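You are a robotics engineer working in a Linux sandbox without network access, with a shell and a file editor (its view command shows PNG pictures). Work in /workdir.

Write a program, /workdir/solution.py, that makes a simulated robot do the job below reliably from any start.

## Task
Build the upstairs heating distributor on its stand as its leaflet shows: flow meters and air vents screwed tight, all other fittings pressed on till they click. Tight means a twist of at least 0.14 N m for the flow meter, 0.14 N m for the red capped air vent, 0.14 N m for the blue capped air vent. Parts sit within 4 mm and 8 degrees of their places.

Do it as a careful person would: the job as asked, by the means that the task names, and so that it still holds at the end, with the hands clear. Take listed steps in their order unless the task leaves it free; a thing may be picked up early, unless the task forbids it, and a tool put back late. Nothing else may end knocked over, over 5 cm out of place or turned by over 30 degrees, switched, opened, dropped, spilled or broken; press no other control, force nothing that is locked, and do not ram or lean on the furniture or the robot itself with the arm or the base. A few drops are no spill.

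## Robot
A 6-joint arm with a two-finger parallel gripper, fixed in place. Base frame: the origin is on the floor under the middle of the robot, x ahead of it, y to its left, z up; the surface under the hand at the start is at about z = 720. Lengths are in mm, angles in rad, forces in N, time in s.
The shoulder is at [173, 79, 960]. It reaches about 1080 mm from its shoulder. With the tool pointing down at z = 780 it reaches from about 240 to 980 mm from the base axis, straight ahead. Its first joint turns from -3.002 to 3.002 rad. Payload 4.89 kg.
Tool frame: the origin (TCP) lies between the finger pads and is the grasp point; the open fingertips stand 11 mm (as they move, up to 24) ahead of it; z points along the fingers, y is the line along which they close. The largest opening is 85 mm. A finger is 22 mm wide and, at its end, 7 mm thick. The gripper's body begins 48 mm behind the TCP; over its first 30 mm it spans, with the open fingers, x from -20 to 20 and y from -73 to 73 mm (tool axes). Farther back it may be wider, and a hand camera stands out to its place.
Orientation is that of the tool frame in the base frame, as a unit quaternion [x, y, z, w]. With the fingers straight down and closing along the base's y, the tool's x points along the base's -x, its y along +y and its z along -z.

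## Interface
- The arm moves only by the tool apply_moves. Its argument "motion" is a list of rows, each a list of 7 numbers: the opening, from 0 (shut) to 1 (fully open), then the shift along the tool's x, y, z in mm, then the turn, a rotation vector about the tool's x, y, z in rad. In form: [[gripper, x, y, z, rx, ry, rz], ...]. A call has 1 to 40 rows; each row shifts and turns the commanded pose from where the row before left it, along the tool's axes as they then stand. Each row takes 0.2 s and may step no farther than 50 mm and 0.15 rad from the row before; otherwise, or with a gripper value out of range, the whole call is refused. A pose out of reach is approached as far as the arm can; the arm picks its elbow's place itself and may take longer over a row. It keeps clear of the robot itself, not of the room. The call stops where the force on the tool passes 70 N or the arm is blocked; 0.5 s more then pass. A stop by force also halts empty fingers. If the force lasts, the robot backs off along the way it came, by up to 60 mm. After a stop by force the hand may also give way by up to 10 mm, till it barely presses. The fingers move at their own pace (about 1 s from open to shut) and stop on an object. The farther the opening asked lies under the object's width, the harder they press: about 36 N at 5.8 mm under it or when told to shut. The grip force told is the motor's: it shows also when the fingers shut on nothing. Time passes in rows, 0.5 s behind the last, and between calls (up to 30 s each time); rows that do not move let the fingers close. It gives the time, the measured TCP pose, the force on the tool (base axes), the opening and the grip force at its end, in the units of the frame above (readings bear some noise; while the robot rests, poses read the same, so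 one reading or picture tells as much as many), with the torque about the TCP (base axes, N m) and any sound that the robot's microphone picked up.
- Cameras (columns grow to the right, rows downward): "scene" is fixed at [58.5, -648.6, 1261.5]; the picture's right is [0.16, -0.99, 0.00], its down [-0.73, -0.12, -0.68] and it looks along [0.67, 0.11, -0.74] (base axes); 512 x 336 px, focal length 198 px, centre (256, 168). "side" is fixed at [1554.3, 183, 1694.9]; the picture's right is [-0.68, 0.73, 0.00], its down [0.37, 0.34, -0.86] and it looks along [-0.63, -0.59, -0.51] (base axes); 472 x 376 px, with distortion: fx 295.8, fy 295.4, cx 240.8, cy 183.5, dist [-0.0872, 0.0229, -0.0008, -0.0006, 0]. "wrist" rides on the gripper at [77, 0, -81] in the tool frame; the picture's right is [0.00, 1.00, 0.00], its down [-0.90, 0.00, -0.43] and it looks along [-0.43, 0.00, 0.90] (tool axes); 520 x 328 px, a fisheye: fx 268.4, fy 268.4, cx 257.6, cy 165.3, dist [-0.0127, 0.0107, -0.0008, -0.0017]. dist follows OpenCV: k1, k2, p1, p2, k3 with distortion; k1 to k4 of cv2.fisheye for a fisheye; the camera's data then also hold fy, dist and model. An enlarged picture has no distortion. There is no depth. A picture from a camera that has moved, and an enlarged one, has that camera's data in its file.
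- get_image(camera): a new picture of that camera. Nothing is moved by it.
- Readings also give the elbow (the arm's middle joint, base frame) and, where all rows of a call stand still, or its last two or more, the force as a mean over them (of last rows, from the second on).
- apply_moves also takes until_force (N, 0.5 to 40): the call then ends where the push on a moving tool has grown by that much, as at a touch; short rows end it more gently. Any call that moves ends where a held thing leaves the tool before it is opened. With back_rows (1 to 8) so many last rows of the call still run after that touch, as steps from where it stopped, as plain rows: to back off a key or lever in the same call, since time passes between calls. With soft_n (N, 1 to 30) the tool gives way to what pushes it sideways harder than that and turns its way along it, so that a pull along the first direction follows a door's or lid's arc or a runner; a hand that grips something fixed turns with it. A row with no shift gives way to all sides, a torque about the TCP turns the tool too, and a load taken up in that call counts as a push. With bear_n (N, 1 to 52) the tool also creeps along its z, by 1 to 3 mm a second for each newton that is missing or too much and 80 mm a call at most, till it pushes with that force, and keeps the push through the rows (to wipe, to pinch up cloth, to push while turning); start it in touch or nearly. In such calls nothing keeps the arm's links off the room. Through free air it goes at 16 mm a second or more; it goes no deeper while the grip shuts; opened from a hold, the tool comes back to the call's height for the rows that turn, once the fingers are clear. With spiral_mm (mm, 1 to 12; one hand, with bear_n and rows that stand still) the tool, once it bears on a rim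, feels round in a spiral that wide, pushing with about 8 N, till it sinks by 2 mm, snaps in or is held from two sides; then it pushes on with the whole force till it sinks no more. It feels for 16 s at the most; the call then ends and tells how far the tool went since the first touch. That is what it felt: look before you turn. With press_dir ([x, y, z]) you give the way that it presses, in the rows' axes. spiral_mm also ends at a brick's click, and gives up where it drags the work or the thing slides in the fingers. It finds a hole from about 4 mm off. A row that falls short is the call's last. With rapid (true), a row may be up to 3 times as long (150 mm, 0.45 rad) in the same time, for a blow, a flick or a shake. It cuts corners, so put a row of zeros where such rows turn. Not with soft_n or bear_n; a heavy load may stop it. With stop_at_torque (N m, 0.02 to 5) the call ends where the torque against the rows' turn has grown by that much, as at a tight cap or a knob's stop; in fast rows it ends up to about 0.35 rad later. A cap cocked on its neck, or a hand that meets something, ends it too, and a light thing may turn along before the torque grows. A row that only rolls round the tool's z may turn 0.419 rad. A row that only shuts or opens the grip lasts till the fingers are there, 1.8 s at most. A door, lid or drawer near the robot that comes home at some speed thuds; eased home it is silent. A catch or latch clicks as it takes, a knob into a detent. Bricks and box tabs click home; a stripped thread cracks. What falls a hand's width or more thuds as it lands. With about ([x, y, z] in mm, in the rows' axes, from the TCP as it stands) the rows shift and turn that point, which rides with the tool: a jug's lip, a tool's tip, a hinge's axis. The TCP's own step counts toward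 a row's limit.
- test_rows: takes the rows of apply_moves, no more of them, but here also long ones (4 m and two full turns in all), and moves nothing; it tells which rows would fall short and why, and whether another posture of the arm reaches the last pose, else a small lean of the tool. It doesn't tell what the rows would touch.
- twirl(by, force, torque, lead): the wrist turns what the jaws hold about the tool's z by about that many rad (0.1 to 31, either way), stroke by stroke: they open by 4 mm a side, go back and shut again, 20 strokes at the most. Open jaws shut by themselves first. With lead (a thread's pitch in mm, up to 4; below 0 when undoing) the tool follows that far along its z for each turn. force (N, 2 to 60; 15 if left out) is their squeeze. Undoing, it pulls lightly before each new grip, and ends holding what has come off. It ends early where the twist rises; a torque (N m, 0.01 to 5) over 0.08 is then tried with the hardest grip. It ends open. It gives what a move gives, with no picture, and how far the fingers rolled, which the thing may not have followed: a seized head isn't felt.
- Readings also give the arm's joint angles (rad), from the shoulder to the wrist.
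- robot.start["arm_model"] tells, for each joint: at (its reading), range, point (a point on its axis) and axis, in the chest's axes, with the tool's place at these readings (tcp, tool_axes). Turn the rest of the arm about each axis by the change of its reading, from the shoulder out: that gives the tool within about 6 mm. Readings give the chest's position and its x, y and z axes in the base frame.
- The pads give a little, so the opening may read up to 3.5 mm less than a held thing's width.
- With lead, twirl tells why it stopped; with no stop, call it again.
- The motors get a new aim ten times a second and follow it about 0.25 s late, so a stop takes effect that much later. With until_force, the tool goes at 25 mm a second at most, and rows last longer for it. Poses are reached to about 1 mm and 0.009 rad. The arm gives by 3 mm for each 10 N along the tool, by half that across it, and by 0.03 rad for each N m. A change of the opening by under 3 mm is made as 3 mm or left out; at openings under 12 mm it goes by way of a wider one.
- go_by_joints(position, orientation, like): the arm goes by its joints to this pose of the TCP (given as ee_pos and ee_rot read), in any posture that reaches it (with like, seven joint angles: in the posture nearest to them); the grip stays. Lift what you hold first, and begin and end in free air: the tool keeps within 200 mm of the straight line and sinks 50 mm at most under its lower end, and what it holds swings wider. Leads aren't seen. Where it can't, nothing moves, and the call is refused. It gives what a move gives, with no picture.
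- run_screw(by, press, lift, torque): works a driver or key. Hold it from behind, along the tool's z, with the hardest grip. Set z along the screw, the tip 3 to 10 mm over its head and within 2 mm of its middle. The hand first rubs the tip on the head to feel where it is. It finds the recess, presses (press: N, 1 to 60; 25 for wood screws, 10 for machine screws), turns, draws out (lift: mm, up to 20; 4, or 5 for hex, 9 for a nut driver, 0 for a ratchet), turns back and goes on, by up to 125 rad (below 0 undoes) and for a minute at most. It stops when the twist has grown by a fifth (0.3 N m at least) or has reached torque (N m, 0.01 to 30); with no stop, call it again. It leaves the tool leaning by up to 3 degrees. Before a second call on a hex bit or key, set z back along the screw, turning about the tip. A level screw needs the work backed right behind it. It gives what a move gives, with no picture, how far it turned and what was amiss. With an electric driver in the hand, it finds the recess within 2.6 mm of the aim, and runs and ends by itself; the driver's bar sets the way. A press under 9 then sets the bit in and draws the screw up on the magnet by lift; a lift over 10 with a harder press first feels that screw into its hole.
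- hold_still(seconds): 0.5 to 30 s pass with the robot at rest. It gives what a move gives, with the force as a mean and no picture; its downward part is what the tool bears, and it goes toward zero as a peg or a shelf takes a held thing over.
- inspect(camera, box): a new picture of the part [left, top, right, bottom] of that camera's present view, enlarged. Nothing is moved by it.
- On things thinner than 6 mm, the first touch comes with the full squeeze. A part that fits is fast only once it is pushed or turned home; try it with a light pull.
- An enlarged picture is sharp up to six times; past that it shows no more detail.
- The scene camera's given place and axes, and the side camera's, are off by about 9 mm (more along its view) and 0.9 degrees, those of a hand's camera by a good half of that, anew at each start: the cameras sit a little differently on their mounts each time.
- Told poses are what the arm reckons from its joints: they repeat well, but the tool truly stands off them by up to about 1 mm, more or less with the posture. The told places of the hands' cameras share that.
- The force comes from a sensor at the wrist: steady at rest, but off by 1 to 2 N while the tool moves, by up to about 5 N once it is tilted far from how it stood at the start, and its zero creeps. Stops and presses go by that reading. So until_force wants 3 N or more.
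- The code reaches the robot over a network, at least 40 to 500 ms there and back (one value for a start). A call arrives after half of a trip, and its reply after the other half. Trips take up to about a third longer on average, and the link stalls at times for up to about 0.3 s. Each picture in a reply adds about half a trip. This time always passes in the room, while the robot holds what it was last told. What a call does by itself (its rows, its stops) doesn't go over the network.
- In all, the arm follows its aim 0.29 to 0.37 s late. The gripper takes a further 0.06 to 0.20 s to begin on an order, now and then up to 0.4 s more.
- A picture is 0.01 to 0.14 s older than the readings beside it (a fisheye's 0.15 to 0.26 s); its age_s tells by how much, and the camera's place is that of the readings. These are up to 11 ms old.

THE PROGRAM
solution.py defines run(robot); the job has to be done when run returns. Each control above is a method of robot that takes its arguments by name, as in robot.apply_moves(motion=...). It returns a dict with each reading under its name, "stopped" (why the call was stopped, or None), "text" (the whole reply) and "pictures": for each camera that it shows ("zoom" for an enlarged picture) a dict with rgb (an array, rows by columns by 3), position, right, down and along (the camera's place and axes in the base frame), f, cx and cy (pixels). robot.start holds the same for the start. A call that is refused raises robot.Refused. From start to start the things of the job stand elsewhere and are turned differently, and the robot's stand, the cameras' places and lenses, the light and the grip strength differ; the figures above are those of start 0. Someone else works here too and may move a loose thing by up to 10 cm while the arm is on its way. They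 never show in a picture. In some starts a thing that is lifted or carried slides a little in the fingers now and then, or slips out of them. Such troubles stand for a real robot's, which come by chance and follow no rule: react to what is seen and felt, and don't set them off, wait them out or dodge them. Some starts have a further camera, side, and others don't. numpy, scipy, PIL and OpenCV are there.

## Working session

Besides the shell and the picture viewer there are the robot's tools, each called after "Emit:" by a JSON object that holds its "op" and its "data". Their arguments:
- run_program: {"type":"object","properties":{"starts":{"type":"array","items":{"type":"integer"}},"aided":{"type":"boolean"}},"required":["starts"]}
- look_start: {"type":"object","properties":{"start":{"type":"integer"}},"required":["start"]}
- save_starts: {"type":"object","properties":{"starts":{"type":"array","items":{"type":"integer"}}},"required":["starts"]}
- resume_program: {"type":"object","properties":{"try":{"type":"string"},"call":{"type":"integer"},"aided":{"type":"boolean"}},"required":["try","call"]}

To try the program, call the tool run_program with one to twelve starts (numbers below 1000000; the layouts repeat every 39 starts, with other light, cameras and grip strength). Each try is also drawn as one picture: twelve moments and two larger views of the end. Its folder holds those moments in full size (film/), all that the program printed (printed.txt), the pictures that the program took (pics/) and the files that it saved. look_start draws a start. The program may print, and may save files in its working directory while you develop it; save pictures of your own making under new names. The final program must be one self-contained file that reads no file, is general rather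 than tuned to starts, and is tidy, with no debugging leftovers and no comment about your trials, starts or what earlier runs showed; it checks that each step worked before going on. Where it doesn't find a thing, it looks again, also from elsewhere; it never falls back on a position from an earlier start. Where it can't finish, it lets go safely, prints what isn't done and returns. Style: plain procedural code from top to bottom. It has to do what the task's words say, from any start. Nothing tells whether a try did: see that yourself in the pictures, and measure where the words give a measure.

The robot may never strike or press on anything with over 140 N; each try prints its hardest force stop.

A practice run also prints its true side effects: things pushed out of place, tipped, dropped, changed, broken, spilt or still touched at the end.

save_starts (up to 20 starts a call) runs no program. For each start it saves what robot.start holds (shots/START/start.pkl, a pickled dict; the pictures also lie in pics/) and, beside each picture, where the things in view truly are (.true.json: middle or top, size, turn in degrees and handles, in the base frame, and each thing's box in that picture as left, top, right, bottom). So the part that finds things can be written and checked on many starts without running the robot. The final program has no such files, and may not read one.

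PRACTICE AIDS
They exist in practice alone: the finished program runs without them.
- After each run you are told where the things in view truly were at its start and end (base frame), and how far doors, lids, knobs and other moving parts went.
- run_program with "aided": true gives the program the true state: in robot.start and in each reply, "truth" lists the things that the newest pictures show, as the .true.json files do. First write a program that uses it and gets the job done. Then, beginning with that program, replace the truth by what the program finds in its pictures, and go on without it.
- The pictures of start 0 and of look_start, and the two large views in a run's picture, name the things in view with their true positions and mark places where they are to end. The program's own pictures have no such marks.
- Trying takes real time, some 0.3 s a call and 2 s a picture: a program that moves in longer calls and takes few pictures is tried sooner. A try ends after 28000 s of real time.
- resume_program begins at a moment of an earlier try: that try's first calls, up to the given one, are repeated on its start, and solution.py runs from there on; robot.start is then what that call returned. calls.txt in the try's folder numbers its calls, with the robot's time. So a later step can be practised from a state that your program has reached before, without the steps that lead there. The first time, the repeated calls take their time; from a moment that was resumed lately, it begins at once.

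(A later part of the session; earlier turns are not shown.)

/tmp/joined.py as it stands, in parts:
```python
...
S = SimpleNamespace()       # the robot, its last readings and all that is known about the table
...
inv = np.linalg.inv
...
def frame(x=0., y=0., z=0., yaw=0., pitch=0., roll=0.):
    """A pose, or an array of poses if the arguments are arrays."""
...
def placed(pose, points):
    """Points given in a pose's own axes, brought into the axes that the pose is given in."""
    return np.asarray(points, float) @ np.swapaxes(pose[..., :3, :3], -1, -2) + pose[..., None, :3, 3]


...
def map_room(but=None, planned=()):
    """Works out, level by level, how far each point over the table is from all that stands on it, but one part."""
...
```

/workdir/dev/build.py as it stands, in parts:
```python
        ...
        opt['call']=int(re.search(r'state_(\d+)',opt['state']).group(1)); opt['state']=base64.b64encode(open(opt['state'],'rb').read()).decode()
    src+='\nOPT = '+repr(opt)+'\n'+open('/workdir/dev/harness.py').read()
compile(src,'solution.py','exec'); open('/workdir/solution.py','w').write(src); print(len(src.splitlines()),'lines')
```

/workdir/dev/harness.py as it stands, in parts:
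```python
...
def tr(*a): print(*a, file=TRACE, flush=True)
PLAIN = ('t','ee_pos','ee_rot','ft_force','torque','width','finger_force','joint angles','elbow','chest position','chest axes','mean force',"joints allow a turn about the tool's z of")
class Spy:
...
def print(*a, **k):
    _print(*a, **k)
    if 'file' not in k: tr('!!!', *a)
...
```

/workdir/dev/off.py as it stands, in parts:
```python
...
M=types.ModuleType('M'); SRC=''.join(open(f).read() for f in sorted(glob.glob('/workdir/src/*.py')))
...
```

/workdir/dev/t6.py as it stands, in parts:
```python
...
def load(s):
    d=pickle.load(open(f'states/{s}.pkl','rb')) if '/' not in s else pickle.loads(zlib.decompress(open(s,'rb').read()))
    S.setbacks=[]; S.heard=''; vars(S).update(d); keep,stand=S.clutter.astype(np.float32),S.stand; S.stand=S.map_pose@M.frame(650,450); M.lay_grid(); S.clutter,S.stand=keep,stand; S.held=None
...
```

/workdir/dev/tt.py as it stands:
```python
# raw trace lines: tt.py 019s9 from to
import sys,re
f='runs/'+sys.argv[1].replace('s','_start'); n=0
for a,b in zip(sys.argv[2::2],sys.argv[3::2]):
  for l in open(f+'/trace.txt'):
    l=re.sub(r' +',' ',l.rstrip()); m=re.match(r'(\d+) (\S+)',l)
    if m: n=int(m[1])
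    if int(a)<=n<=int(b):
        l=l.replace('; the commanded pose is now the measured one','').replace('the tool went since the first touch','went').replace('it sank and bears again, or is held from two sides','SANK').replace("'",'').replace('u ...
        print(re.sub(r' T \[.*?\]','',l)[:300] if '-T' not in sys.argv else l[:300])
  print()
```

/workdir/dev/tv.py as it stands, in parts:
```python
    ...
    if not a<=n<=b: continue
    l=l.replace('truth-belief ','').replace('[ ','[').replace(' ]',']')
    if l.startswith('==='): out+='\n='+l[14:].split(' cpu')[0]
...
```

Emit:
{"op": "run_program", "data": {"starts": [13], "aided": true}}

```text
start 13: the program ran to its end; ended at 217 s after 213 calls; force stops 0; side effects: none; picture: runs/021_start13/film.png
truly, at the start (base frame, mm): flow bar middle [747.0, -441.0, 750.0], turned 45.0 degrees; return bar middle [792.0, -486.0, 750.0], turned 45.0 degrees; saddle clip middle [553.0, -531.0, 731.0], turned -147.0 degrees; saddle clip middle [487.0, -602.0, 731.0], turned 48.0 degrees; saddle clip middle [510.0, -455.0, 731.0], turned -90.0 degrees; saddle clip middle [436.0, -377.0, 731.0], turned -166.0 degrees; flow meter middle [801.0, -27.0, 733.0], turned 147.0 degrees; flow meter middle [826.0, -169.0, 733.0], turned 88.0 degrees; flow meter middle [850.0, -99.0, 733.0], turned -178.0 degrees; flow meter middle [863.0, -235.0, 733.0], turned -116.0 degrees; red capped air vent middle [893.0, 21.0, 735.0], turned -69.0 degrees; blue capped air vent middle [654.0, -700.0, 735.0], turned 153.0 degrees; valve actuator middle [1022.0, -236.0, 740.0], turned 52.0 degrees; valve actuator middle [970.0, -300.0, 740.0], turned 58.0 degrees; valve actuator middle [997.0, -50.0, 740.0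], turned 69.0 degrees; valve actuator middle [1089.0, -176.0, 740.0], turned -93.0 degrees
truly, at the end (base frame, mm): flow bar middle [747.0, -441.0, 750.0], turned 45.0 degrees; return bar middle [792.0, -486.0, 750.0], turned 45.0 degrees; saddle clip middle [553.0, -531.0, 731.0], turned -147.0 degrees; saddle clip middle [487.0, -602.0, 731.0], turned 48.0 degrees; saddle clip middle [510.0, -455.0, 731.0], turned -90.0 degrees; saddle clip middle [436.0, -377.0, 731.0], turned -166.0 degrees; flow meter middle [801.0, -27.0, 733.0], turned 147.0 degrees; flow meter middle [826.0, -169.0, 733.0], turned 88.0 degrees; flow meter middle [850.0, -99.0, 733.0], turned -178.0 degrees; flow meter middle [863.0, -235.0, 733.0], turned -116.0 degrees; red capped air vent middle [893.0, 21.0, 735.0], turned -69.0 degrees; blue capped air vent middle [654.0, -700.0, 735.0], turned 153.0 degrees; valve actuator middle [1022.0, -236.0, 740.0], turned 52.0 degrees; valve actuator middle [970.0, -300.0, 740.0], turned 58.0 degrees; valve actuator middle [997.0, -50.0, 740.0], turned 69.0 degrees; valve actuator middle [1089.0, -176.0, 740.0], turned -93.0 degrees
[(-0.12, np.float64(11.3), np.float64(11.28), ['the forearm leant on something, up to 6 N']), (-0.2, np.float64(13.1), np.float64(13.4), ['the upper arm leant on something, up to 9 N']), (-0.28, np.float64(14.6), np.float64(14.6), ['the upper arm leant on something, up to 4 N']), (-0.34, np.float64(14.6), np.float64(14.6), ['the upper arm leant on something, up to 16 N']), (-0.42, np.float64(15.5), np.float64(15.52), ['the upper arm leant on something, up to 7 N']), (-0.5, np.float64(15.5), np.float64(15.4), ['the upper arm leant on something, up to 10 N']), (-0.7, np.float64(12.2), np.float64(12.19), ['the upper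 arm leant on something, up to 10 N']), (-0.9, np.float64(13.7), np.float64(13.68), ['the upper arm leant on something, up to 7 N']), (-1.1, np.float64(14.0), np.float64(14.2), ['the upper arm leant on something, up to 6 N'])]
filled 0 t 217.3 cpu 1 wall 101
```

```bash
cd /workdir && cat > /tmp/d4.py <<'EOF'
import sys; sys.path.insert(0,'dev')
from t6 import *
load('runs/019_start13/state_0454.bin'); M.map_room()
G=M.placed(np.linalg.inv(S.stand),S.grid); cols=[c for c in range(0,400,12) if S.clutter[:,c].max()>230]
E=np.array([[*G[np.flatnonzero(S.clutter[:,c]>S.clutter[:,c].max()-4).max(),c,:2],S.clutter[:,c].max()] for c in cols]); print(E.round().tolist())
k=np.polyfit(E[:,0],E[:,1],1); xs=np.linspace(-247,185,200); edge=M.placed(S.stand,np.c_[xs,np.polyval(k,xs)-2,0*xs+264])
for h,s in ((-.12,11.3),(-.2,13.4),(-.28,14.6),(-.34,14.7),(-.42,15.5),(-.5,15.5),(-.7,12.2),(-.9,13.7),(-1.1,14.2)):
    F=M.frame(*M.SHOULDER,h,-s*M.DEG); e=M.placed(np.linalg.inv(F),edge)
    out=[]
    for a in (7,70,110,138,170):
        i=abs(e[:,1]-a).argmin(); out.append(e[i].round().astype(int).tolist())
    print(h,s,out)
EOF
python /tmp/d4.py
```

```text
[[-230.0, 322.0, 261.0], [-200.0, 325.0, 260.0], [-170.0, 325.0, 260.0], [-140.0, 325.0, 259.0], [-110.0, 330.0, 259.0], [-80.0, 333.0, 259.0], [-50.0, 335.0, 259.0], [-20.0, 335.0, 259.0], [10.0, 335.0, 259.0], [40.0, 338.0, 259.0], [70.0, 338.0, 258.0], [100.0, 340.0, 260.0], [130.0, 345.0, 260.0], [160.0, 345.0, 261.0]]
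-0.12 11.3 [[398, 6, -55], [441, 70, -64], [468, 110, -69], [477, 122, -71], [477, 122, -71]]
-0.2 13.4 [[375, 6, -65], [412, 70, -73], [434, 110, -79], [450, 138, -83], [463, 160, -86]]
-0.28 14.6 [[359, 7, -69], [388, 70, -76], [406, 109, -81], [420, 139, -85], [434, 170, -88]]
-0.34 14.7 [[349, 7, -67], [373, 69, -73], [389, 110, -77], [400, 138, -80], [413, 170, -84]]
-0.42 15.5 [[337, 6, -69], [357, 70, -74], [369, 110, -77], [378, 139, -80], [387, 170, -83]]
-0.5 15.5 [[329, 6, -66], [344, 70, -70], [353, 110, -73], [359, 137, -75], [366, 169, -77]]
-0.7 12.2 [[323, 7, -45], [325, 70, -46], [326, 110, -46], [327, 138, -46], [328, 170, -46]]
-0.9 13.7 [[325, 8, -54], [314, 70, -52], [308, 110, -50], [303, 138, -49], [297, 170, -48]]
-1.1 14.2 [[319, 65, -56], [317, 71, -56], [303, 109, -52], [292, 138, -49], [280, 170, -46]]
```

```bash
cd /workdir && grep -c "leant" runs/01[5-9]_*/trace.txt | grep -v ":0"; python dev/tv.py runs/019_start3 | cut -c1-230 | sed 's/stopped in row 3: it sank and bears again, or is held from two sides; the commanded pose is now the measured one/SANK/' | grep -B1 -A3 '!!!' | head -70
```

```text
runs/019_start13/trace.txt:12
runs/019_start3/trace.txt:1
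  152 red vent to spot c32.7 w 30 16 sw90 from [78.1 130.2] to [125. 158.9] ^0.1 w29.6 [159 set_down/bring/travel LEFT]
  159 !!! Setback: the red vent left the fingers.
  164 !!! search red vent (array([96.7, 133.9, 15.]), 'red vent: [1.3 0.7 0.] yaw 163.0 vs 74 tilt 91 vs 90')
  166 red vent to spot c18.6 w 30 16 sw60 from [96.8 133.6] to [290. 260.] ^0.3 w29.6 ^-1.6
  178 red vent final c0.0 w 30 16 sw0 from [289.7 259.7] to [156.5 44.6] ^-0.5 w29.6 ^12.7 spiral29.6  [-2.6, -0.2, -6.7] stopped in row 3: it sank and bears again, or is held from two sides; the commanded pose is now the measured
     188 twirl z857.944.9 fingers rolled: 3.002 strokes: 2
--
  217 meter final c0.0 w 26 16 sw0 from [209.7 169.2] to [-75.5 44.4] ^0.4 w25.7 ^12.5 spiral25.7  [0.5, 2.1, -0.3]
  226 !!! Setback: the meter did not find its thread. ^1.0
  233 meter final c0.0 w 26 16 sw0 from [210.1 169.6] to [-75.5 44.4] ^0.2 w25.7 [240 screw_on/bring/travel LEFT]
  240 !!! Setback: the meter left the fingers.
  245 !!! search meter (array([163.2, 185.7, 13.]), 'meter: [-0.1 0.1 0.] yaw -62.0 vs -153 tilt 91 vs 90')
  247 meter to spot c30.0 w 26 16 sw90 from [162.5 185.9] to [248.4 175.9] ^-0.3 w25.7 ^0.2
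  259 meter to spot c12.0 w 26 16 sw60 from [219.3 169.8] to [210. 170.] ^0.3 w25.7 ^1.0
  271 meter final c0.0 w 26 16 sw0 from [208.8 169.9] to [-75.5 44.4] ^-0.2 w25.7 ^13.0 spiral25.7  [0.6, 1.9, -6.7] SANK
--
  374 meter final c0.0 w 26 16 sw0 from [361.1 98.9] to [24.5 44.5] ^0.2 w25.7 hardest press of base, trunk or arm so far: 80 N stops so far: 1 heard: thud hardest press of base, trunk [381 screw_on/bring/travel LEFT]
  381 !!! Setback: the meter left the fingers.
  386 !!! search meter (array([361.5, 100.2, 29.]), 'meter: [1.1 0.5 0.] yaw 176.0 vs 7 tilt 0 vs 0')
  388 meter final c0.0 w 26 16 sw0 from [361.6 100.3] to [24.5 44.5] ^0.2 w25.4 hardest press of base, trunk or arm so far: 80 N stops so far: 1 [394 take/back_off LEFT]
  394 !!! Setback: the meter left the fingers.
  399 !!! search meter (array([362.1, 106.3, 29.]), 'meter: [1. 0.7 0.] yaw -178.0 vs 2 tilt 0 vs 0')
  401 meter final c0.0 w 26 16 sw0 from [362.6 106.8] to [24.5 44.5] ^0.1 w25.7 hardest press of base, trunk or arm so far: 80 N stops so far: 1 ^6.4
     410 twirl z865.538.2 hardest press of base, trunk or arm so far: 80 N stops so far: 1 fingers rolled: 3.002 strokes: 2
     412 twirl z860.837.8 hardest press of base, trunk or arm so far: 80 N stops so far: 1 fingers rolled: 15.429 strokes: 8 stopped: the twist at the wrist rose to the torque asked for
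--
  466 actuator final c0.0 w 40 16 sw0 from [299.5 30.] to [-74.7 -45.7] ^0.2 w39.8 hardest press of base, trunk or arm so far: 80 N stops so far: 1 ^10.4 spiral39.8  [-1.6, 0.8, -0.1] hardest press of base, trunk or arm so far: 80
  475 !!! Setback: the actuator did not find its stud. ^0.5
  482 actuator final c0.0 w 40 16 sw0 from [301.4 31.1] to [-74.7 -45.7] ^0.6 w39.8 hardest press of base, trunk or arm so far: 80 N stops so far: 1 ^11.7 heard: snap hardest press of base, trunk spiral39.8  [0.3, 1.5, -11.2] hear
= 493 actuator
  495 actuator to spot c15.1 w 40 16 sw60 from [373.1 -75.7] to [310. 20.] ^0.3 w39.8 hardest press of base, trunk or arm so far: 80 N stops so far: 1 ^0.7
--
  665 blue dial final c0.4 w 37.5 16 sw0 from [-370.8 -26.3] to [-155.7 -45.9]
  667 !!! Setback: row 1 steps farther than a row can; nothing moved.
  670 blue dial final c0.5 w 37.5 16 sw0 from [-370.8 -26.] to [-155.7 -45.9]
  672 !!! Setback: row 1 steps farther than a row can; nothing moved.
  675 blue dial final c0.5 w 37.5 16 sw0 from [-370.7 -26.2] to [-155.7 -45.9]
  677 !!! Setback: row 1 steps farther than a row can; nothing moved.
  680 blue dial final c0.5 w 37.5 16 sw0 from [-370.3 -26.3] to [-155.7 -45.9]
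  682 !!! Setback: row 1 steps farther than a row can; nothing moved.
  685 blue dial final c0.6 w 37.5 16 sw0 from [-370.4 -26.4] to [-155.7 -45.9]
  687 !!! Setback: row 1 steps farther than a row can; nothing moved.
  690 blue dial final c0.9 w 37.5 16 sw15 from [-370.2 -26.2] to [-155.7 -45.9]
  692 !!! Setback: row 1 steps farther than a row can; nothing moved.
  695 blue dial final c0.9 w 37.5 16 sw15 from [-370.3 -26.] to [-155.7 -45.9]
  697 !!! Setback: row 1 steps farther than a row can; nothing moved.
  700 blue dial final c0.4 w 37.5 16 sw0 from [-370.7 -25.9] to [-155.7 -45.9]
  702 !!! Setback: row 1 steps farther than a row can; nothing moved.
  705 blue dial final c0.8 w 37.5 16 sw15 from [-370.4 -26.2] to [-155.7 -45.9]
  707 !!! Setback: row 1 steps farther than a row can; nothing moved.
  710 blue dial final c0.5 w 37.5 16 sw0 from [-370.4 -26.2] to [-155.7 -45.9]
  712 !!! Setback: row 1 steps farther than a row can; nothing moved.
  715 blue dial final c0.7 w 37.5 16 sw0 from [-370.3 -26.5] to [-155.7 -45.9]
  717 !!! Setback: row 1 steps farther than a row can; nothing moved.
  720 blue dial final c1.8 w 37.5 16 sw15 from [-370.6 -26.] to [-155.7 -45.9]
  722 !!! Setback: row 1 steps farther than a row can; nothing moved.
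  725 blue dial final c1.2 w 37.5 16 sw15 from [-370.6 -26.] to [-155.7 -45.9]
  727 !!! Setback: row 1 steps farther than a row can; nothing moved.
  730 blue dial final c0.7 w 37.5 16 sw0 from [-370.6 -26.2] to [-155.7 -45.9]
  732 !!! Setback: row 1 steps farther than a row can; nothing moved.
  732 !!! Not done: a blue dial could not be put on.
  732 !!! filled 18 t 2463.1 cpu 127 wall 1783
```

```bash
cd /workdir && python - <<'EOF'
s=open('dev/tt.py').read()
s=s.replace("l=l.replace('; the comm","l=re.sub(r' hardest press of base, trunk or arm so far: \\d+ N| stops so far: \\d+','',l).replace('; the comm"); open('dev/tt.py','w').write(s)
s=open('dev/tv.py').read()
s=s.replace("l=l.replace('truth-belief ','')","l=re.sub(r' hardest press of base, trunk or arm so far: \\d+ N| stops so far: \\d+','',l).replace('stopped in row 3: it sank and bears again, or is held from two sides; the commanded pose is now the measured one','SANK').replace('truth-belief ','')"); open('dev/tv.py','w').write(s)
s=open('dev/harness.py').read()
s=s.replace("PLAIN = (","PLAIN = ('hardest press of base, trunk or arm so far','stops so far',"); open('dev/harness.py','w').write(s)
EOF
n=$(grep "leant" runs/019_start3/trace.txt | cut -d' ' -f1); python dev/tt.py 019s3 $((n-3)) $((n+2)) 222 227 472 476 | cut -c1-330; python dev/tv.py runs/019_start8 | grep -B1 -A1 '!!! Setback: the [ca][lc]' | cut -c1-250;  python dev/tv.py runs/019_start2 | grep -B1 -A1 '!!! Setback: [rt][oh][we] [1a][ c]' | cut -c1-250 | head -20
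```

```text
303 take/grip 1 t 1034.6 [823.1, -30.2, 748.9] F [0.6, 1.0, 0.1] w 25.7
304 take/back_off 5 t 1036.6 [823.0, -30.3, 808.6] F [0.5, 0.7, -1.5] w 25.7
305 set_down/bring/travel 21 t 1041.9 [806.6, -21.4, 779.7] F [-0.4, -0.3, 0.5] w 25.7
306 set_down/lower 12 {uf: 4} t 1046.2 [808.1, -21.2, 765.4] F [-0.2, -0.1, -0.1] w 25.7 the forearm leant on something, up to 81 N stopped in row 12: the arm was blocked (forearm on something outside)
 above 15.6
307 set_down/let_go/grip 1 t 1047.8 [808.1, -21.3, 765.5] F [-0.3, -0.5, 0.3] w 35.5
308 set_down/back_off 5 t 1049.8 [807.6, -21.2, 825.5] F [-0.3, -0.2, 0.0] w 35.5

222 take/grip 1 t 726.7 [586.5, -149.1, 764.4] F [-0.2, -0.2, 0.2] w 25.7
223 take/back_off 5 t 728.7 [586.9, -149.5, 824.0] F [-0.1, 0.4, -1.0] w 25.7
224 screw_on/bring/travel 10 t 732.0 [472.7, -440.2, 890.4] F [-0.3, 0.2, -0.6] w 25.7
225 screw_on/lower 13 {uf: 4} t 734.4 [473.2, -439.6, 872.9] F [0.0, 1.3, -0.2] w 25.7 STOP
 above 12.5
226 screw_on/feel_in 3 {bear_n: 10, spiral_mm: 5} t 752.5 [473.6, -437.4, 866.5] F [4.6, -2.4, 8.2] w 25.7 went: [0.5, 2.1, -0.3]
!!! Setback: the meter did not find its thread.
227 recover/back_off 5 t 754.5 [470.6, -435.3, 922.6] F [-0.1, 0.3, -1.2] w 25.7

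472 take/back_off 5 t 1712.6 [748.7, -184.8, 820.2] F [-0.3, 0.7, -1.0] w 39.8
473 press_on/bring/travel 13 t 1716.3 [537.5, -502.4, 853.1] F [-0.1, 0.4, -0.8] w 39.8
474 press_on/lower 15 {uf: 4} t 1719.0 [537.0, -502.5, 833.8] F [-1.1, 0.5, -0.2] w 39.8 STOP
 above 10.4
475 press_on/feel_in 3 {bear_n: 20, spiral_mm: 5} t 1737.4 [535.7, -501.3, 825.1] F [3.7, -4.3, 6.4] w 39.8 went: [-1.6, 0.8, -0.1]
!!! Setback: the actuator did not find its stud.
476 recover/back_off 5 t 1739.3 [534.4, -500.1, 881.1] F [-0.2, 0.8, -1.5] w 39.8

  125 clip final c3.0 w 55 16 sw0 from [-324.1 -224.] to [113.4 -45.4] ^0.2 w54.3 ^-1.2 ^-2.5
  135 !!! Setback: the clip did not click. ^-1.2
  142 clip final c3.0 w 55 16 sw0 from [-325.9 -223.7] to [113.4 -45.4] ^-0.2 w54.3 heard: snap STOP ^-0.7
--
  403 actuator final c0.0 w 40 16 sw0 from [360.4 -31.] to [-25.6 -45.7] ^-0.0 w39.7 ^10.4 spiral39.7  [-2.2, -0.1, 0.1]
  412 !!! Setback: the actuator did not find its stud. ^0.1
  419 actuator final c0.0 w 40 16 sw0 from [360.2 -29.5] to [-25.6 -45.7] ^-0.1 w39.2 ^11.8 heard: snap SANK spiral39.2  [-1.1, 0.3, -11.3] heard: snap SANK
--
  473 actuator to spot c13.1 w 40 16 sw52 from [258.8 111.6] to [260. 110.]
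  475 !!! Setback: the actuator is no longer where it was.
  478 actuator to spot c13.1 w 40 16 sw45 from [259.4 112.1] to [290. 160.] ^-0.6 w39.7 ^0.5
  57 blue dial to spot c13.0 w 37.5 16 sw0 from [-233. 44.3] to [-30. 140.]
  59 !!! Setback: row 1 steps farther than a row can; nothing moved.
  62 blue dial to spot c13.0 w 37.5 16 sw0 from [-233.3 44.9] to [-30. 140.]
  64 !!! Setback: row 1 steps farther than a row can; nothing moved.
  67 blue dial to spot c13.0 w 37.5 16 sw0 from [-233.6 44.9] to [-30. 140.]
  69 !!! Setback: row 1 steps farther than a row can; nothing moved.
= 70 flow bar
--
  364 actuator to spot c13.1 w 40 16 sw52 from [312.8 82.] to [310. 20.]
  366 !!! Setback: the actuator is no longer where it was.
  369 actuator to spot c13.1 w 40 16 sw45 from [313.8 81.7] to [300. 80.] ^-0.1 w40.0 ^-0.5
--
  488 actuator final c0.0 w 40 16 sw0 from [269.5 -0.5] to [74.4 -45.7] ^0.3 w39.6 ^1.7 spiral39.6  [-1.4, -0.6, 0.1]
  497 !!! Setback: the actuator did not find its stud. ^-0.3
  504 actuator final c0.0 w 40 16 sw0 from [268.3 -0.4] to [74.4 -45.7] ^0.2 w39.6 ^1.7 spiral39.6  [-1.8, 1.6, 0.2] SANK ^0.8 heard: snap ^-4.0
```

```bash
cd /workdir; wc -l src/*.py dev/*.py; cat src/a_model.py src/b_space.py
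```

```text
   206 src/a_model.py
   187 src/b_space.py
   428 src/c_vision.py
   137 src/d_motion.py
   143 src/e_plan.py
   124 src/f_find.py
   203 src/g_work.py
    46 dev/ba.py
     9 dev/build.py
     7 dev/ed.py
    74 dev/harness.py
    16 dev/lay.py
    17 dev/mont.py
    26 dev/off.py
    26 dev/pv.py
    28 dev/rect.py
    42 dev/survey_main.py
    14 dev/t1.py
    40 dev/t2.py
    35 dev/t3.py
    24 dev/t4.py
    22 dev/t5.py
    50 dev/t6.py
    40 dev/t7.py
    11 dev/t8.py
    12 dev/t9.py
    12 dev/tile.py
    11 dev/tt.py
    22 dev/tv.py
    85 dev/x0.py
  2097 total
"""Builds the upstairs heating distributor on its stand, in the order of its leaflet.

The wrist camera surveys the table, finds the stand, the bars and the fittings and maps what stands in the way.
A fitting that lies on its side is first stood up on a free spot. It is then taken from above and pressed on
till it clicks, or screwed on till it is tight. Lengths are in mm; poses are 4 x 4 matrices in the base frame.
"""
import time
from itertools import combinations, product
from types import SimpleNamespace

import cv2
import numpy as np
from scipy.optimize import least_squares
from scipy.spatial.transform import Rotation

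S = SimpleNamespace()       # the robot, its last readings and all that is known about the table
TOP = 720.                  # height of the table
UP = np.array([0., 0., 1.])
DEG = np.pi / 180
inv = np.linalg.inv
norm = np.linalg.norm


# ---------------------------------------------------------------------------------------------- poses and shapes

def frame(x=0., y=0., z=0., yaw=0., pitch=0., roll=0.):
    """A pose, or an array of poses if the arguments are arrays."""
    x, y, z, yaw, pitch, roll = np.broadcast_arrays(x, y, z, yaw, pitch, roll)
    turns = Rotation.from_euler('ZYX', np.stack([yaw, pitch, roll], -1).reshape(-1, 3))
    pose = np.zeros(x.shape + (4, 4))
    pose[..., :3, :3] = turns.as_matrix().reshape(x.shape + (3, 3))
    pose[..., :, 3] = np.stack([x, y, z, np.ones(x.shape)], -1)
    return pose


def placed(pose, points):
    """Points given in a pose's own axes, brought into the axes that the pose is given in."""
    return np.asarray(points, float) @ np.swapaxes(pose[..., :3, :3], -1, -2) + pose[..., None, :3, 3]


def unit(vector):
    return vector / norm(vector, axis=-1, keepdims=True)


def ramp(value, low, high):
    return np.clip((value - low) / (high - low), 0, 1)


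def turn_between(a, b):
    return Rotation.from_matrix(a[:3, :3].T @ b[:3, :3]).as_rotvec()


# A shape is a list of convex solids, each one given as its corners and its paint.
GREEN, RED, BLUE, BRASS, WHITE, GREY, BLACK, ANY = range(8)


def block(xs, ys, zs, paint):
    return np.array(list(product(xs, ys, zs)), float), paint


def drum(radius, zs, paint, x=0.):
    rim = np.arange(24) * 15 * DEG
    return np.array([(x + radius * np.cos(a), radius * np.sin(a), z) for z in zs for a in rim]), paint


def stand_shape():
    shape = [block((-180, 180), (-80, 80), (0, 12), BRASS),
             block((-35, 35), (4.75, 19.25), (12, 12.3), RED), block((-35, 35), (-78.25, -63.75), (12, 12.3), BLUE),
             block((-177, -133), (-66, -52), (12, 12.3), WHITE)]
    for side in (-1, 1):
        shape += [block((103 * side, 129 * side), (-75, 75), (12, 15), ANY),
                  block((105 * side, 125 * side), (-67.5, -22.5), (15, 57), ANY),
                  block((105 * side, 125 * side), (22.5, 67.5), (15, 89), ANY)]
    return shape


def bar_shape(paint, stud):
    """A bar. Its first eight solids are the rings and studs of its ports."""
    shape = [drum(13, (32, 34), paint, x) for x in PORTS] + [drum(stud, (34, 46), BRASS, x) for x in PORTS]
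    shape += [block((-125, 125), (-16, 16), (0, 32), ANY), block((139, 174), (-16, 16), (0, 32), BRASS),
              block((-242, -139), (-16, 16), (0, 32), BRASS)]
    shape += [block((126 * side, 139 * side), (-18, 18), (-3, 36), BRASS) for side in (-1, 1)]
    return shape + [drum(6, (32, 46), BRASS, x) for x in (VENT_X, DIAL_X, HANDLE_X)]


def vent_shape(paint):
    return [drum(13, (0, 13.5), BRASS), drum(15, (13.5, 31), BRASS), drum(15, (31, 39), paint),
            drum(14.5, (39, 43), BRASS), drum(7.5, (43, 50), paint)]


def dial_shape(paint):
    return [drum(12, (0, 14), ANY), drum(18.75, (14, 27.5), paint), drum(17, (27.5, 28), WHITE)]


def handle_shape(paint):
    wing = ((11, 3), (27, 8.4), (27, 22.2), (22, 24), (11, 16))
    wings = [(np.array([(x, y * side, z) for x in (-4.5, 4.5) for y, z in wing]), paint) for side in (-1, 1)]
    return wings + [block((-9.5, 9.5), (-11, 11), (0, 16), paint)]


# The stand's x runs from the valve ends to the vents, its y from the return bar to the flow bar. A bar's origin
# is under the middle of its tube. A fitting's origin is the middle of its foot, and its z is up once it is on;
# a dial's x runs along its needle.
PORTS, VENT_X, DIAL_X, HANDLE_X = (-75, -25, 25, 75), 157, -156, -210
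STAND = stand_shape()
SHAPES = {
    'flow bar': bar_shape(RED, 6.2),
    'return bar': bar_shape(BLUE, 7.5),
    'clip': [block((-10, 10), (-27.5, 27.5), (17, 23), BLACK), block((-10, 10), (-27.5, -23), (0, 17), BLACK),
             block((-10, 10), (23, 27.5), (0, 17), BLACK)],
    'red vent': vent_shape(RED),
    'blue vent': vent_shape(BLUE),
    'meter': [drum(12.5, (0, 13.5), BRASS), drum(13, (13.5, 30), RED), drum(7, (30, 58), ANY)],
    'actuator': [drum(19.5, (0, 13.5), GREY), drum(20, (13.5, 47), WHITE), drum(18, (47, 49), WHITE),
                 drum(6.5, (49, 51.5), BLUE)],
    'red handle': handle_shape(RED),
    'blue handle': handle_shape(BLUE),
    'red dial': dial_shape(RED),
    'blue dial': dial_shape(BLUE),
}
CORNERS = {kind: np.vstack([corners for corners, _ in shape]) for kind, shape in SHAPES.items()}
MIDDLE = {kind: (corners.min(0) + corners.max(0)) / 2 for kind, corners in CORNERS.items()}

# The leaflet's steps. Each seat is: what goes there, on which bar (or on the stand), and its pose there.
STEPS = [
    [('flow bar', None, frame(0, 45, 62)), ('return bar', None, frame(0, -45, 29.5))],
    [('clip', bar, frame(x, 0, 16.5)) for bar in ('return bar', 'flow bar') for x in (-114, 114)],
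    [('blue vent', 'return bar', frame(VENT_X, 0, 34)), ('red vent', 'flow bar', frame(VENT_X, 0, 34))]
    + [('meter', 'flow bar', frame(x, 0, 34)) for x in PORTS],
    [('actuator', 'return bar', frame(x, 0, 34)) for x in PORTS],
    [('blue handle', 'return bar', frame(HANDLE_X, 0, 34, np.pi / 2)),
     ('red handle', 'flow bar', frame(HANDLE_X, 0, 34, np.pi / 2)),
     ('blue dial', 'return bar', frame(DIAL_X, 0, 34, 131 * DEG)),
     ('red dial', 'flow bar', frame(DIAL_X, 0, 34, 131 * DEG))],
]
SEATS = [seat for step in STEPS for seat in step]


def family(kind):
    return kind.split()[-1]


def resting(kind, x, y, yaw, pitch, level=TOP):
    """The pose of a part that rests on a level with its middle over x, y, pitched about its own y."""
    pose = frame(yaw=yaw, pitch=pitch)
    pose[..., :3, 3] -= placed(pose, [MIDDLE[kind]])[..., 0, :]
    pose[..., 0, 3] += x
    pose[..., 1, 3] += y
    pose[..., 2, 3] += level - placed(pose, CORNERS[kind])[..., 2].min(-1)
    return pose


def middle(part):
    return placed(part.pose, [MIDDLE[part.kind]])[0]


def level_under(points):
    """The height of the table, or of the stand's board, under each point."""
    return TOP + 12 * (abs(placed(inv(S.stand), points)[..., :2]) < (180, 80)).all(-1)


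def loose_parts():
    return [part for part in S.parts if not part.fitted and part.pose is not None]


def seat_pose(seat):
    """Where a seat is, by the measured pose of its bar once that lies on the stand."""
    _, carrier, pose = seat
    for bar, (_, _, on_stand) in zip(S.parts, STEPS[0]):
        if bar.kind == carrier:
            return (bar.pose if bar.fitted else S.stand @ on_stand) @ pose
    return S.stand @ pose


def solids_of(shape, pose):
    return [(placed(pose, corners), paint) for corners, paint in shape]


def known_solids(but=None):
    """The stand and all parts whose places are known, in the base frame."""
    solids = solids_of(STAND, S.stand)
    for part in S.parts:
        if part is not but and part is not S.held and part.pose is not None:
            solids += solids_of(SHAPES[part.kind], part.pose)
    return solids


def planned_solids(seats):
    return [solid for seat in seats for solid in solids_of(SHAPES[seat[0]], seat_pose(seat))]


def finger_reach(width):
    """How far the fingertips stand ahead of the TCP at an opening."""
    return np.sqrt(57.5 ** 2 - (width / 2 - 5.5) ** 2) - 33


def hand_shape(width):
    """What the wrist camera sees of the hand, in the tool's axes."""
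    tip, pad = finger_reach(width), width / 2
    shape = [block((-21, 21), (-38, 38), (-62, -48), ANY), drum(39, (-100, -60), ANY)]
    for side in (-1, 1):
        shape += [block((-11.5, 11.5), (side * pad, side * (pad + 9)), (tip - 38, tip), ANY),
                  block((-14, 14), (side * pad, side * (pad + 33)), (tip - 60, tip - 36), ANY),
                  (np.array([(x, side * y, z) for x in (-21, 21) for y, z in
                             ((pad, tip - 38), (pad + 15, tip - 40), (35, -64), (8, -64))]), ANY)]
    return shape


# ------------------------------------------------------------------------------------------- arm and free space

SHOULDER = np.array([60., 0., 960.])
UPPER_ARM, FOREARM, WRIST_ASIDE, WRIST_AHEAD, HAND = 425, 392, 134, 100, 242
DOWN = frame(pitch=np.pi)
LENS = frame(77, 0, -81.5, np.pi / 2, 0, -25.476 * DEG)     # the wrist camera in the tool's axes
CELL = 2.5
LEVELS = np.r_[0:160:4, 160:420:10]
LEVEL_AT = np.searchsorted(LEVELS, np.arange(420), 'right') - 1


def posture_of(tool):
    """The arm's heading, the reach and rise of the forearm's end, and the wrist's pitch, tilt and roll."""
    x, y, z = np.moveaxis(tool[..., :3, 3] - HAND * tool[..., :3, 2] - SHOULDER, -1, 0)
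    reach = np.sqrt(np.maximum(x ** 2 + y ** 2 - WRIST_ASIDE ** 2, 1))
    heading = np.arctan2(y, x) - np.arctan2(WRIST_ASIDE, reach)
    turn = inv(frame(yaw=heading)) @ tool
    pitch, tilt = np.arctan2(-turn[..., 0, 2], -turn[..., 2, 2]), np.arcsin(turn[..., 1, 2].clip(-1, 1))
    roll = np.arctan2(turn[..., 1, 0], turn[..., 1, 1])
    return np.stack([heading, reach - WRIST_AHEAD * np.cos(pitch), z + WRIST_AHEAD * np.sin(pitch), pitch, tilt, roll], -1)


def tool_at(posture):
    heading, reach, rise, pitch, tilt, roll = np.moveaxis(posture, -1, 0)
    return (frame(*SHOULDER, heading) @ frame(reach, WRIST_ASIDE, rise, 0, pitch) @ frame(WRIST_AHEAD, roll=tilt)
            @ DOWN @ frame(z=HAND, yaw=roll))


def span_of(posture):
    return np.hypot(posture[..., 1], posture[..., 2])


def within_reach(posture):
    """Whether the arm can take a posture without meeting its own column, which is wider low down."""
    clear = posture[..., 1] > np.interp(posture[..., 2], (-120, 0, 150, 250), (400, 250, 250, 150))
    return (clear & (span_of(posture) < 813) & (abs(posture[..., 3:5]) < 68 * DEG).all(-1)
            & (abs(posture[..., 0]) < 2.9) & (abs(posture[..., 5]) < 2.95))


def arm_balls(posture):
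    """Balls that cover the links from the upper arm to the wrist: their middles and radii."""
    heading, reach, rise = np.moveaxis(posture[..., :3], -1, 0)
    span = span_of(posture).clip(100, UPPER_ARM + FOREARM)
    slope = np.arctan2(rise, reach) + np.arccos((span ** 2 + UPPER_ARM ** 2 - FOREARM ** 2) / (2 * span * UPPER_ARM))
    elbow = UPPER_ARM * np.stack([np.cos(slope), 0 * slope, np.sin(slope)], -1)[..., None, :]
    wrist = np.stack([reach, 0 * reach, rise], -1)[..., None, :]
    aside, share = np.array([0, 1., 0]), np.linspace(0, 1, 11)[:, None]
    middles = [elbow * share[3:] + 138 * aside, elbow + (wrist - elbow) * share + 7 * aside,
               wrist + 170 * share[2::2] * aside, elbow + 70 * aside]
    return placed(frame(*SHOULDER, heading), np.concatenate(middles, -2)), np.repeat([62, 50, 48, 64], [8, 11, 5, 1])


def hand_balls(width):
    """Balls that cover the hand at an opening, in the tool's axes. The first eight are the fingertips' corners."""
    tip, pad = finger_reach(width), width / 2
    finger = [(10.5, pad + y, tip - .5, 0) for y in (.5, 6.5)]
    finger += [(x, pad + 4, tip - z, 4) for x in (2.5, 7) for z in (4, 12, 20, 28)]
    finger += [(5, pad + 7, tip - 37, 9), (5, pad + 22, tip - 49, 10), (12, pad + 4, tip - 48, 9), (11, 12, -58, 10),
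               (11, 30, -58, 10), (4, 48 + width / 12, -58, 16), (4, 46 + width / 12, -78, 16)]
    body = [(27 * np.cos(a), 27 * np.sin(a), -72, 13) for a in np.arange(8) * np.pi / 4]
    body += [(0, 0, -z, 42) for z in (102, 135, 170)] + [(0, 0, -205, 48), (0, 0, -HAND, 52), (0, 0, -280, 48)]
    body += [(85, 0, -88, 26), (55, 0, -97, 20), (-42, 0, -67, 15), (-42, 0, -93, 15)]
    return np.array([(x * i, y * j, z, r) for x, y, z, r in finger for i in (-1, 1) for j in (-1, 1)] + body)


def load_points(kind):
    """Points round a part, in its own axes."""
    low, high = CORNERS[kind].min(0), CORNERS[kind].max(0)
    return np.array(list(product(*[np.linspace(a, b, int((b - a) / 18) + 2) for a, b in zip(low, high)])))


def lay_grid():
    """Lays the maps' grid over the table, round the stand."""
    S.map_pose = S.stand @ frame(-650, -450)
    x, y = np.meshgrid(np.arange(0, 1400, CELL), np.arange(0, 950, CELL))
    S.grid = placed(S.map_pose, np.dstack([x, y, 0 * x]))
    S.clutter, S.heights = np.zeros(x.shape, np.float32), None


def on_map(points):
    return (points[..., :2] - S.map_pose[:2, 3]) @ S.map_pose[:2, :2] / CELL


def cells_of(points):
    """Row and column of the maps under each point."""
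    cells = np.rint(on_map(points)).astype(int)
    return cells[..., 1].clip(0, S.grid.shape[0] - 1), cells[..., 0].clip(0, S.grid.shape[1] - 1)


def fill(image, points, value):
    hull = cv2.convexHull(np.round(np.clip(points, -9000, 9000) * 16).astype(np.int32))
    cv2.fillConvexPoly(image, hull, value, cv2.LINE_8, 4)


def height_map(solids):
    heights = np.zeros_like(S.clutter)
    for corners, _ in sorted(solids, key=lambda solid: solid[0][:, 2].max()):
        fill(heights, on_map(corners), corners[:, 2].max() - TOP)
    return heights


def gap_to(mask):
    """Each cell's distance from a mask."""
    return CELL * cv2.distanceTransform((~mask).astype(np.uint8), cv2.DIST_L2, 5).clip(0, 400)


def map_room(but=None, planned=()):
    """Works out, level by level, how far each point over the table is from all that stands on it, but one part."""
    heights = np.maximum(S.clutter, height_map([*known_solids(but), *planned]))
    if np.array_equal(heights, S.heights):
        return
    S.heights, S.room = heights, np.zeros((len(LEVELS),) + heights.shape, np.uint8)
    aside, top = np.full(heights.shape, 999, np.float32), np.zeros_like(heights)
    for index, level in enumerate(LEVELS):
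        beside = gap_to(heights > level)
        below = np.sqrt(aside ** 2 + (level - top).clip(0) ** 2)
        aside, top = np.where(beside <= below, beside, aside), np.where(beside <= below, level + np.float32(2), top)
        S.room[index] = np.minimum(2 * np.minimum(beside, below), 255)


def room_at(points):
    height = points[..., 2] - TOP
    room = S.room[(LEVEL_AT[height.clip(0, 419).astype(int)],) + cells_of(points)] / 2
    return np.maximum(room, height - S.heights.max())


def off_table(tools, width):
    """Whether the hand stays off the table at each pose; the fingertips may come closest."""
    hand = hand_balls(width)
    heights = placed(tools, hand[:, :3])[..., 2] - TOP - hand[:, 3]
    return (heights.min(-1) > 2.5) & (heights[..., 40:].min(-1) > 6)


def clearance(tools, width, load=None):
    """How far the arm, the hand and a load stay from all else at each pose; -99 where the arm can't be."""
    posture, hand = posture_of(tools), hand_balls(width)
    links, radii = arm_balls(posture)
    middles = placed(tools, hand[:, :3])
    own_column = norm(middles[..., :2] - SHOULDER[:2], axis=-1) - hand[:, 3] - 230
    gaps = [room_at(links) - radii, room_at(middles) - hand[:, 3], (middles[..., 2] - TOP - hand[:, 3])[..., 40:], own_column]
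    if load is not None:
        gaps.append(room_at(placed(tools, load)))
    return np.where(within_reach(posture) & off_table(tools, width), np.concatenate(gaps, -1).min(-1), -99)


def shunned(tools):
    """For each pose, how many setbacks there were at about that place with the tool turned about like that."""
    return sum((norm((tools - pose)[:, :2, 3], axis=1) < 30) & (norm((tools - pose)[:, :3, :3], axis=(1, 2)) < .45)
               for pose in S.setbacks)


def in_steps(postures, shift, turn):
    """Tool poses along a chain of postures, in steps no longer than the given shift and turn."""
    poses = []
    for a, b in zip(postures, postures[1:]):
        probe = tool_at(np.linspace(a, b, 13))
        shifts = norm(np.diff(probe[:, :3, 3], axis=0), axis=1)
        turns = Rotation.from_matrix((inv(probe[:-1]) @ probe[1:])[:, :3, :3]).magnitude()
        count = int(12 * max(shifts.max() / shift, turns.max() / turn)) + 1
        poses.append(tool_at(np.linspace(a, b, count + 1)[1:]))
    return np.concatenate(poses)


def route(start, goal, width, load):
    """The lowest chain of postures from one pose to another that keeps well clear of everything, or None."""
    ends = posture_of(np.array([start, goal]))
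    best, chosen = -np.inf, None
    for lift in (None, 0, 30, 60, 100, 150, 210, 280, 360):
        chain = ends
        if lift is not None:
            raised = ends.copy()
            raised[:, 2] = min(ends[:, 2].max() + lift, 520)
            raised[:, 1] = np.minimum(raised[:, 1], np.sqrt(808 ** 2 - raised[:, 2] ** 2))
            chain = np.array([ends[0], *raised, ends[1]])
        poses = np.concatenate([[start], in_steps(chain, 12, .07)])
        gaps = clearance(poses, width, load)
        lowest = placed(poses, hand_balls(width)[:8, :3] if load is None else load)[..., 2].min(-1) - TOP
        gaps = np.minimum(gaps, lowest - 12)
        away = [norm(poses[:, :3, 3] - poses[end, :3, 3], axis=1) for end in (0, -1)]
        wanted = np.minimum(18, np.minimum(gaps[0] + away[0] / 5, gaps[-1] + away[1] / 5) - 3)
        if (gaps - wanted).min() > best and (gaps > np.minimum(wanted, 3)).all():
            best, chosen = (gaps - wanted).min(), chain
        if best >= 0:
            break
    return chosen
```

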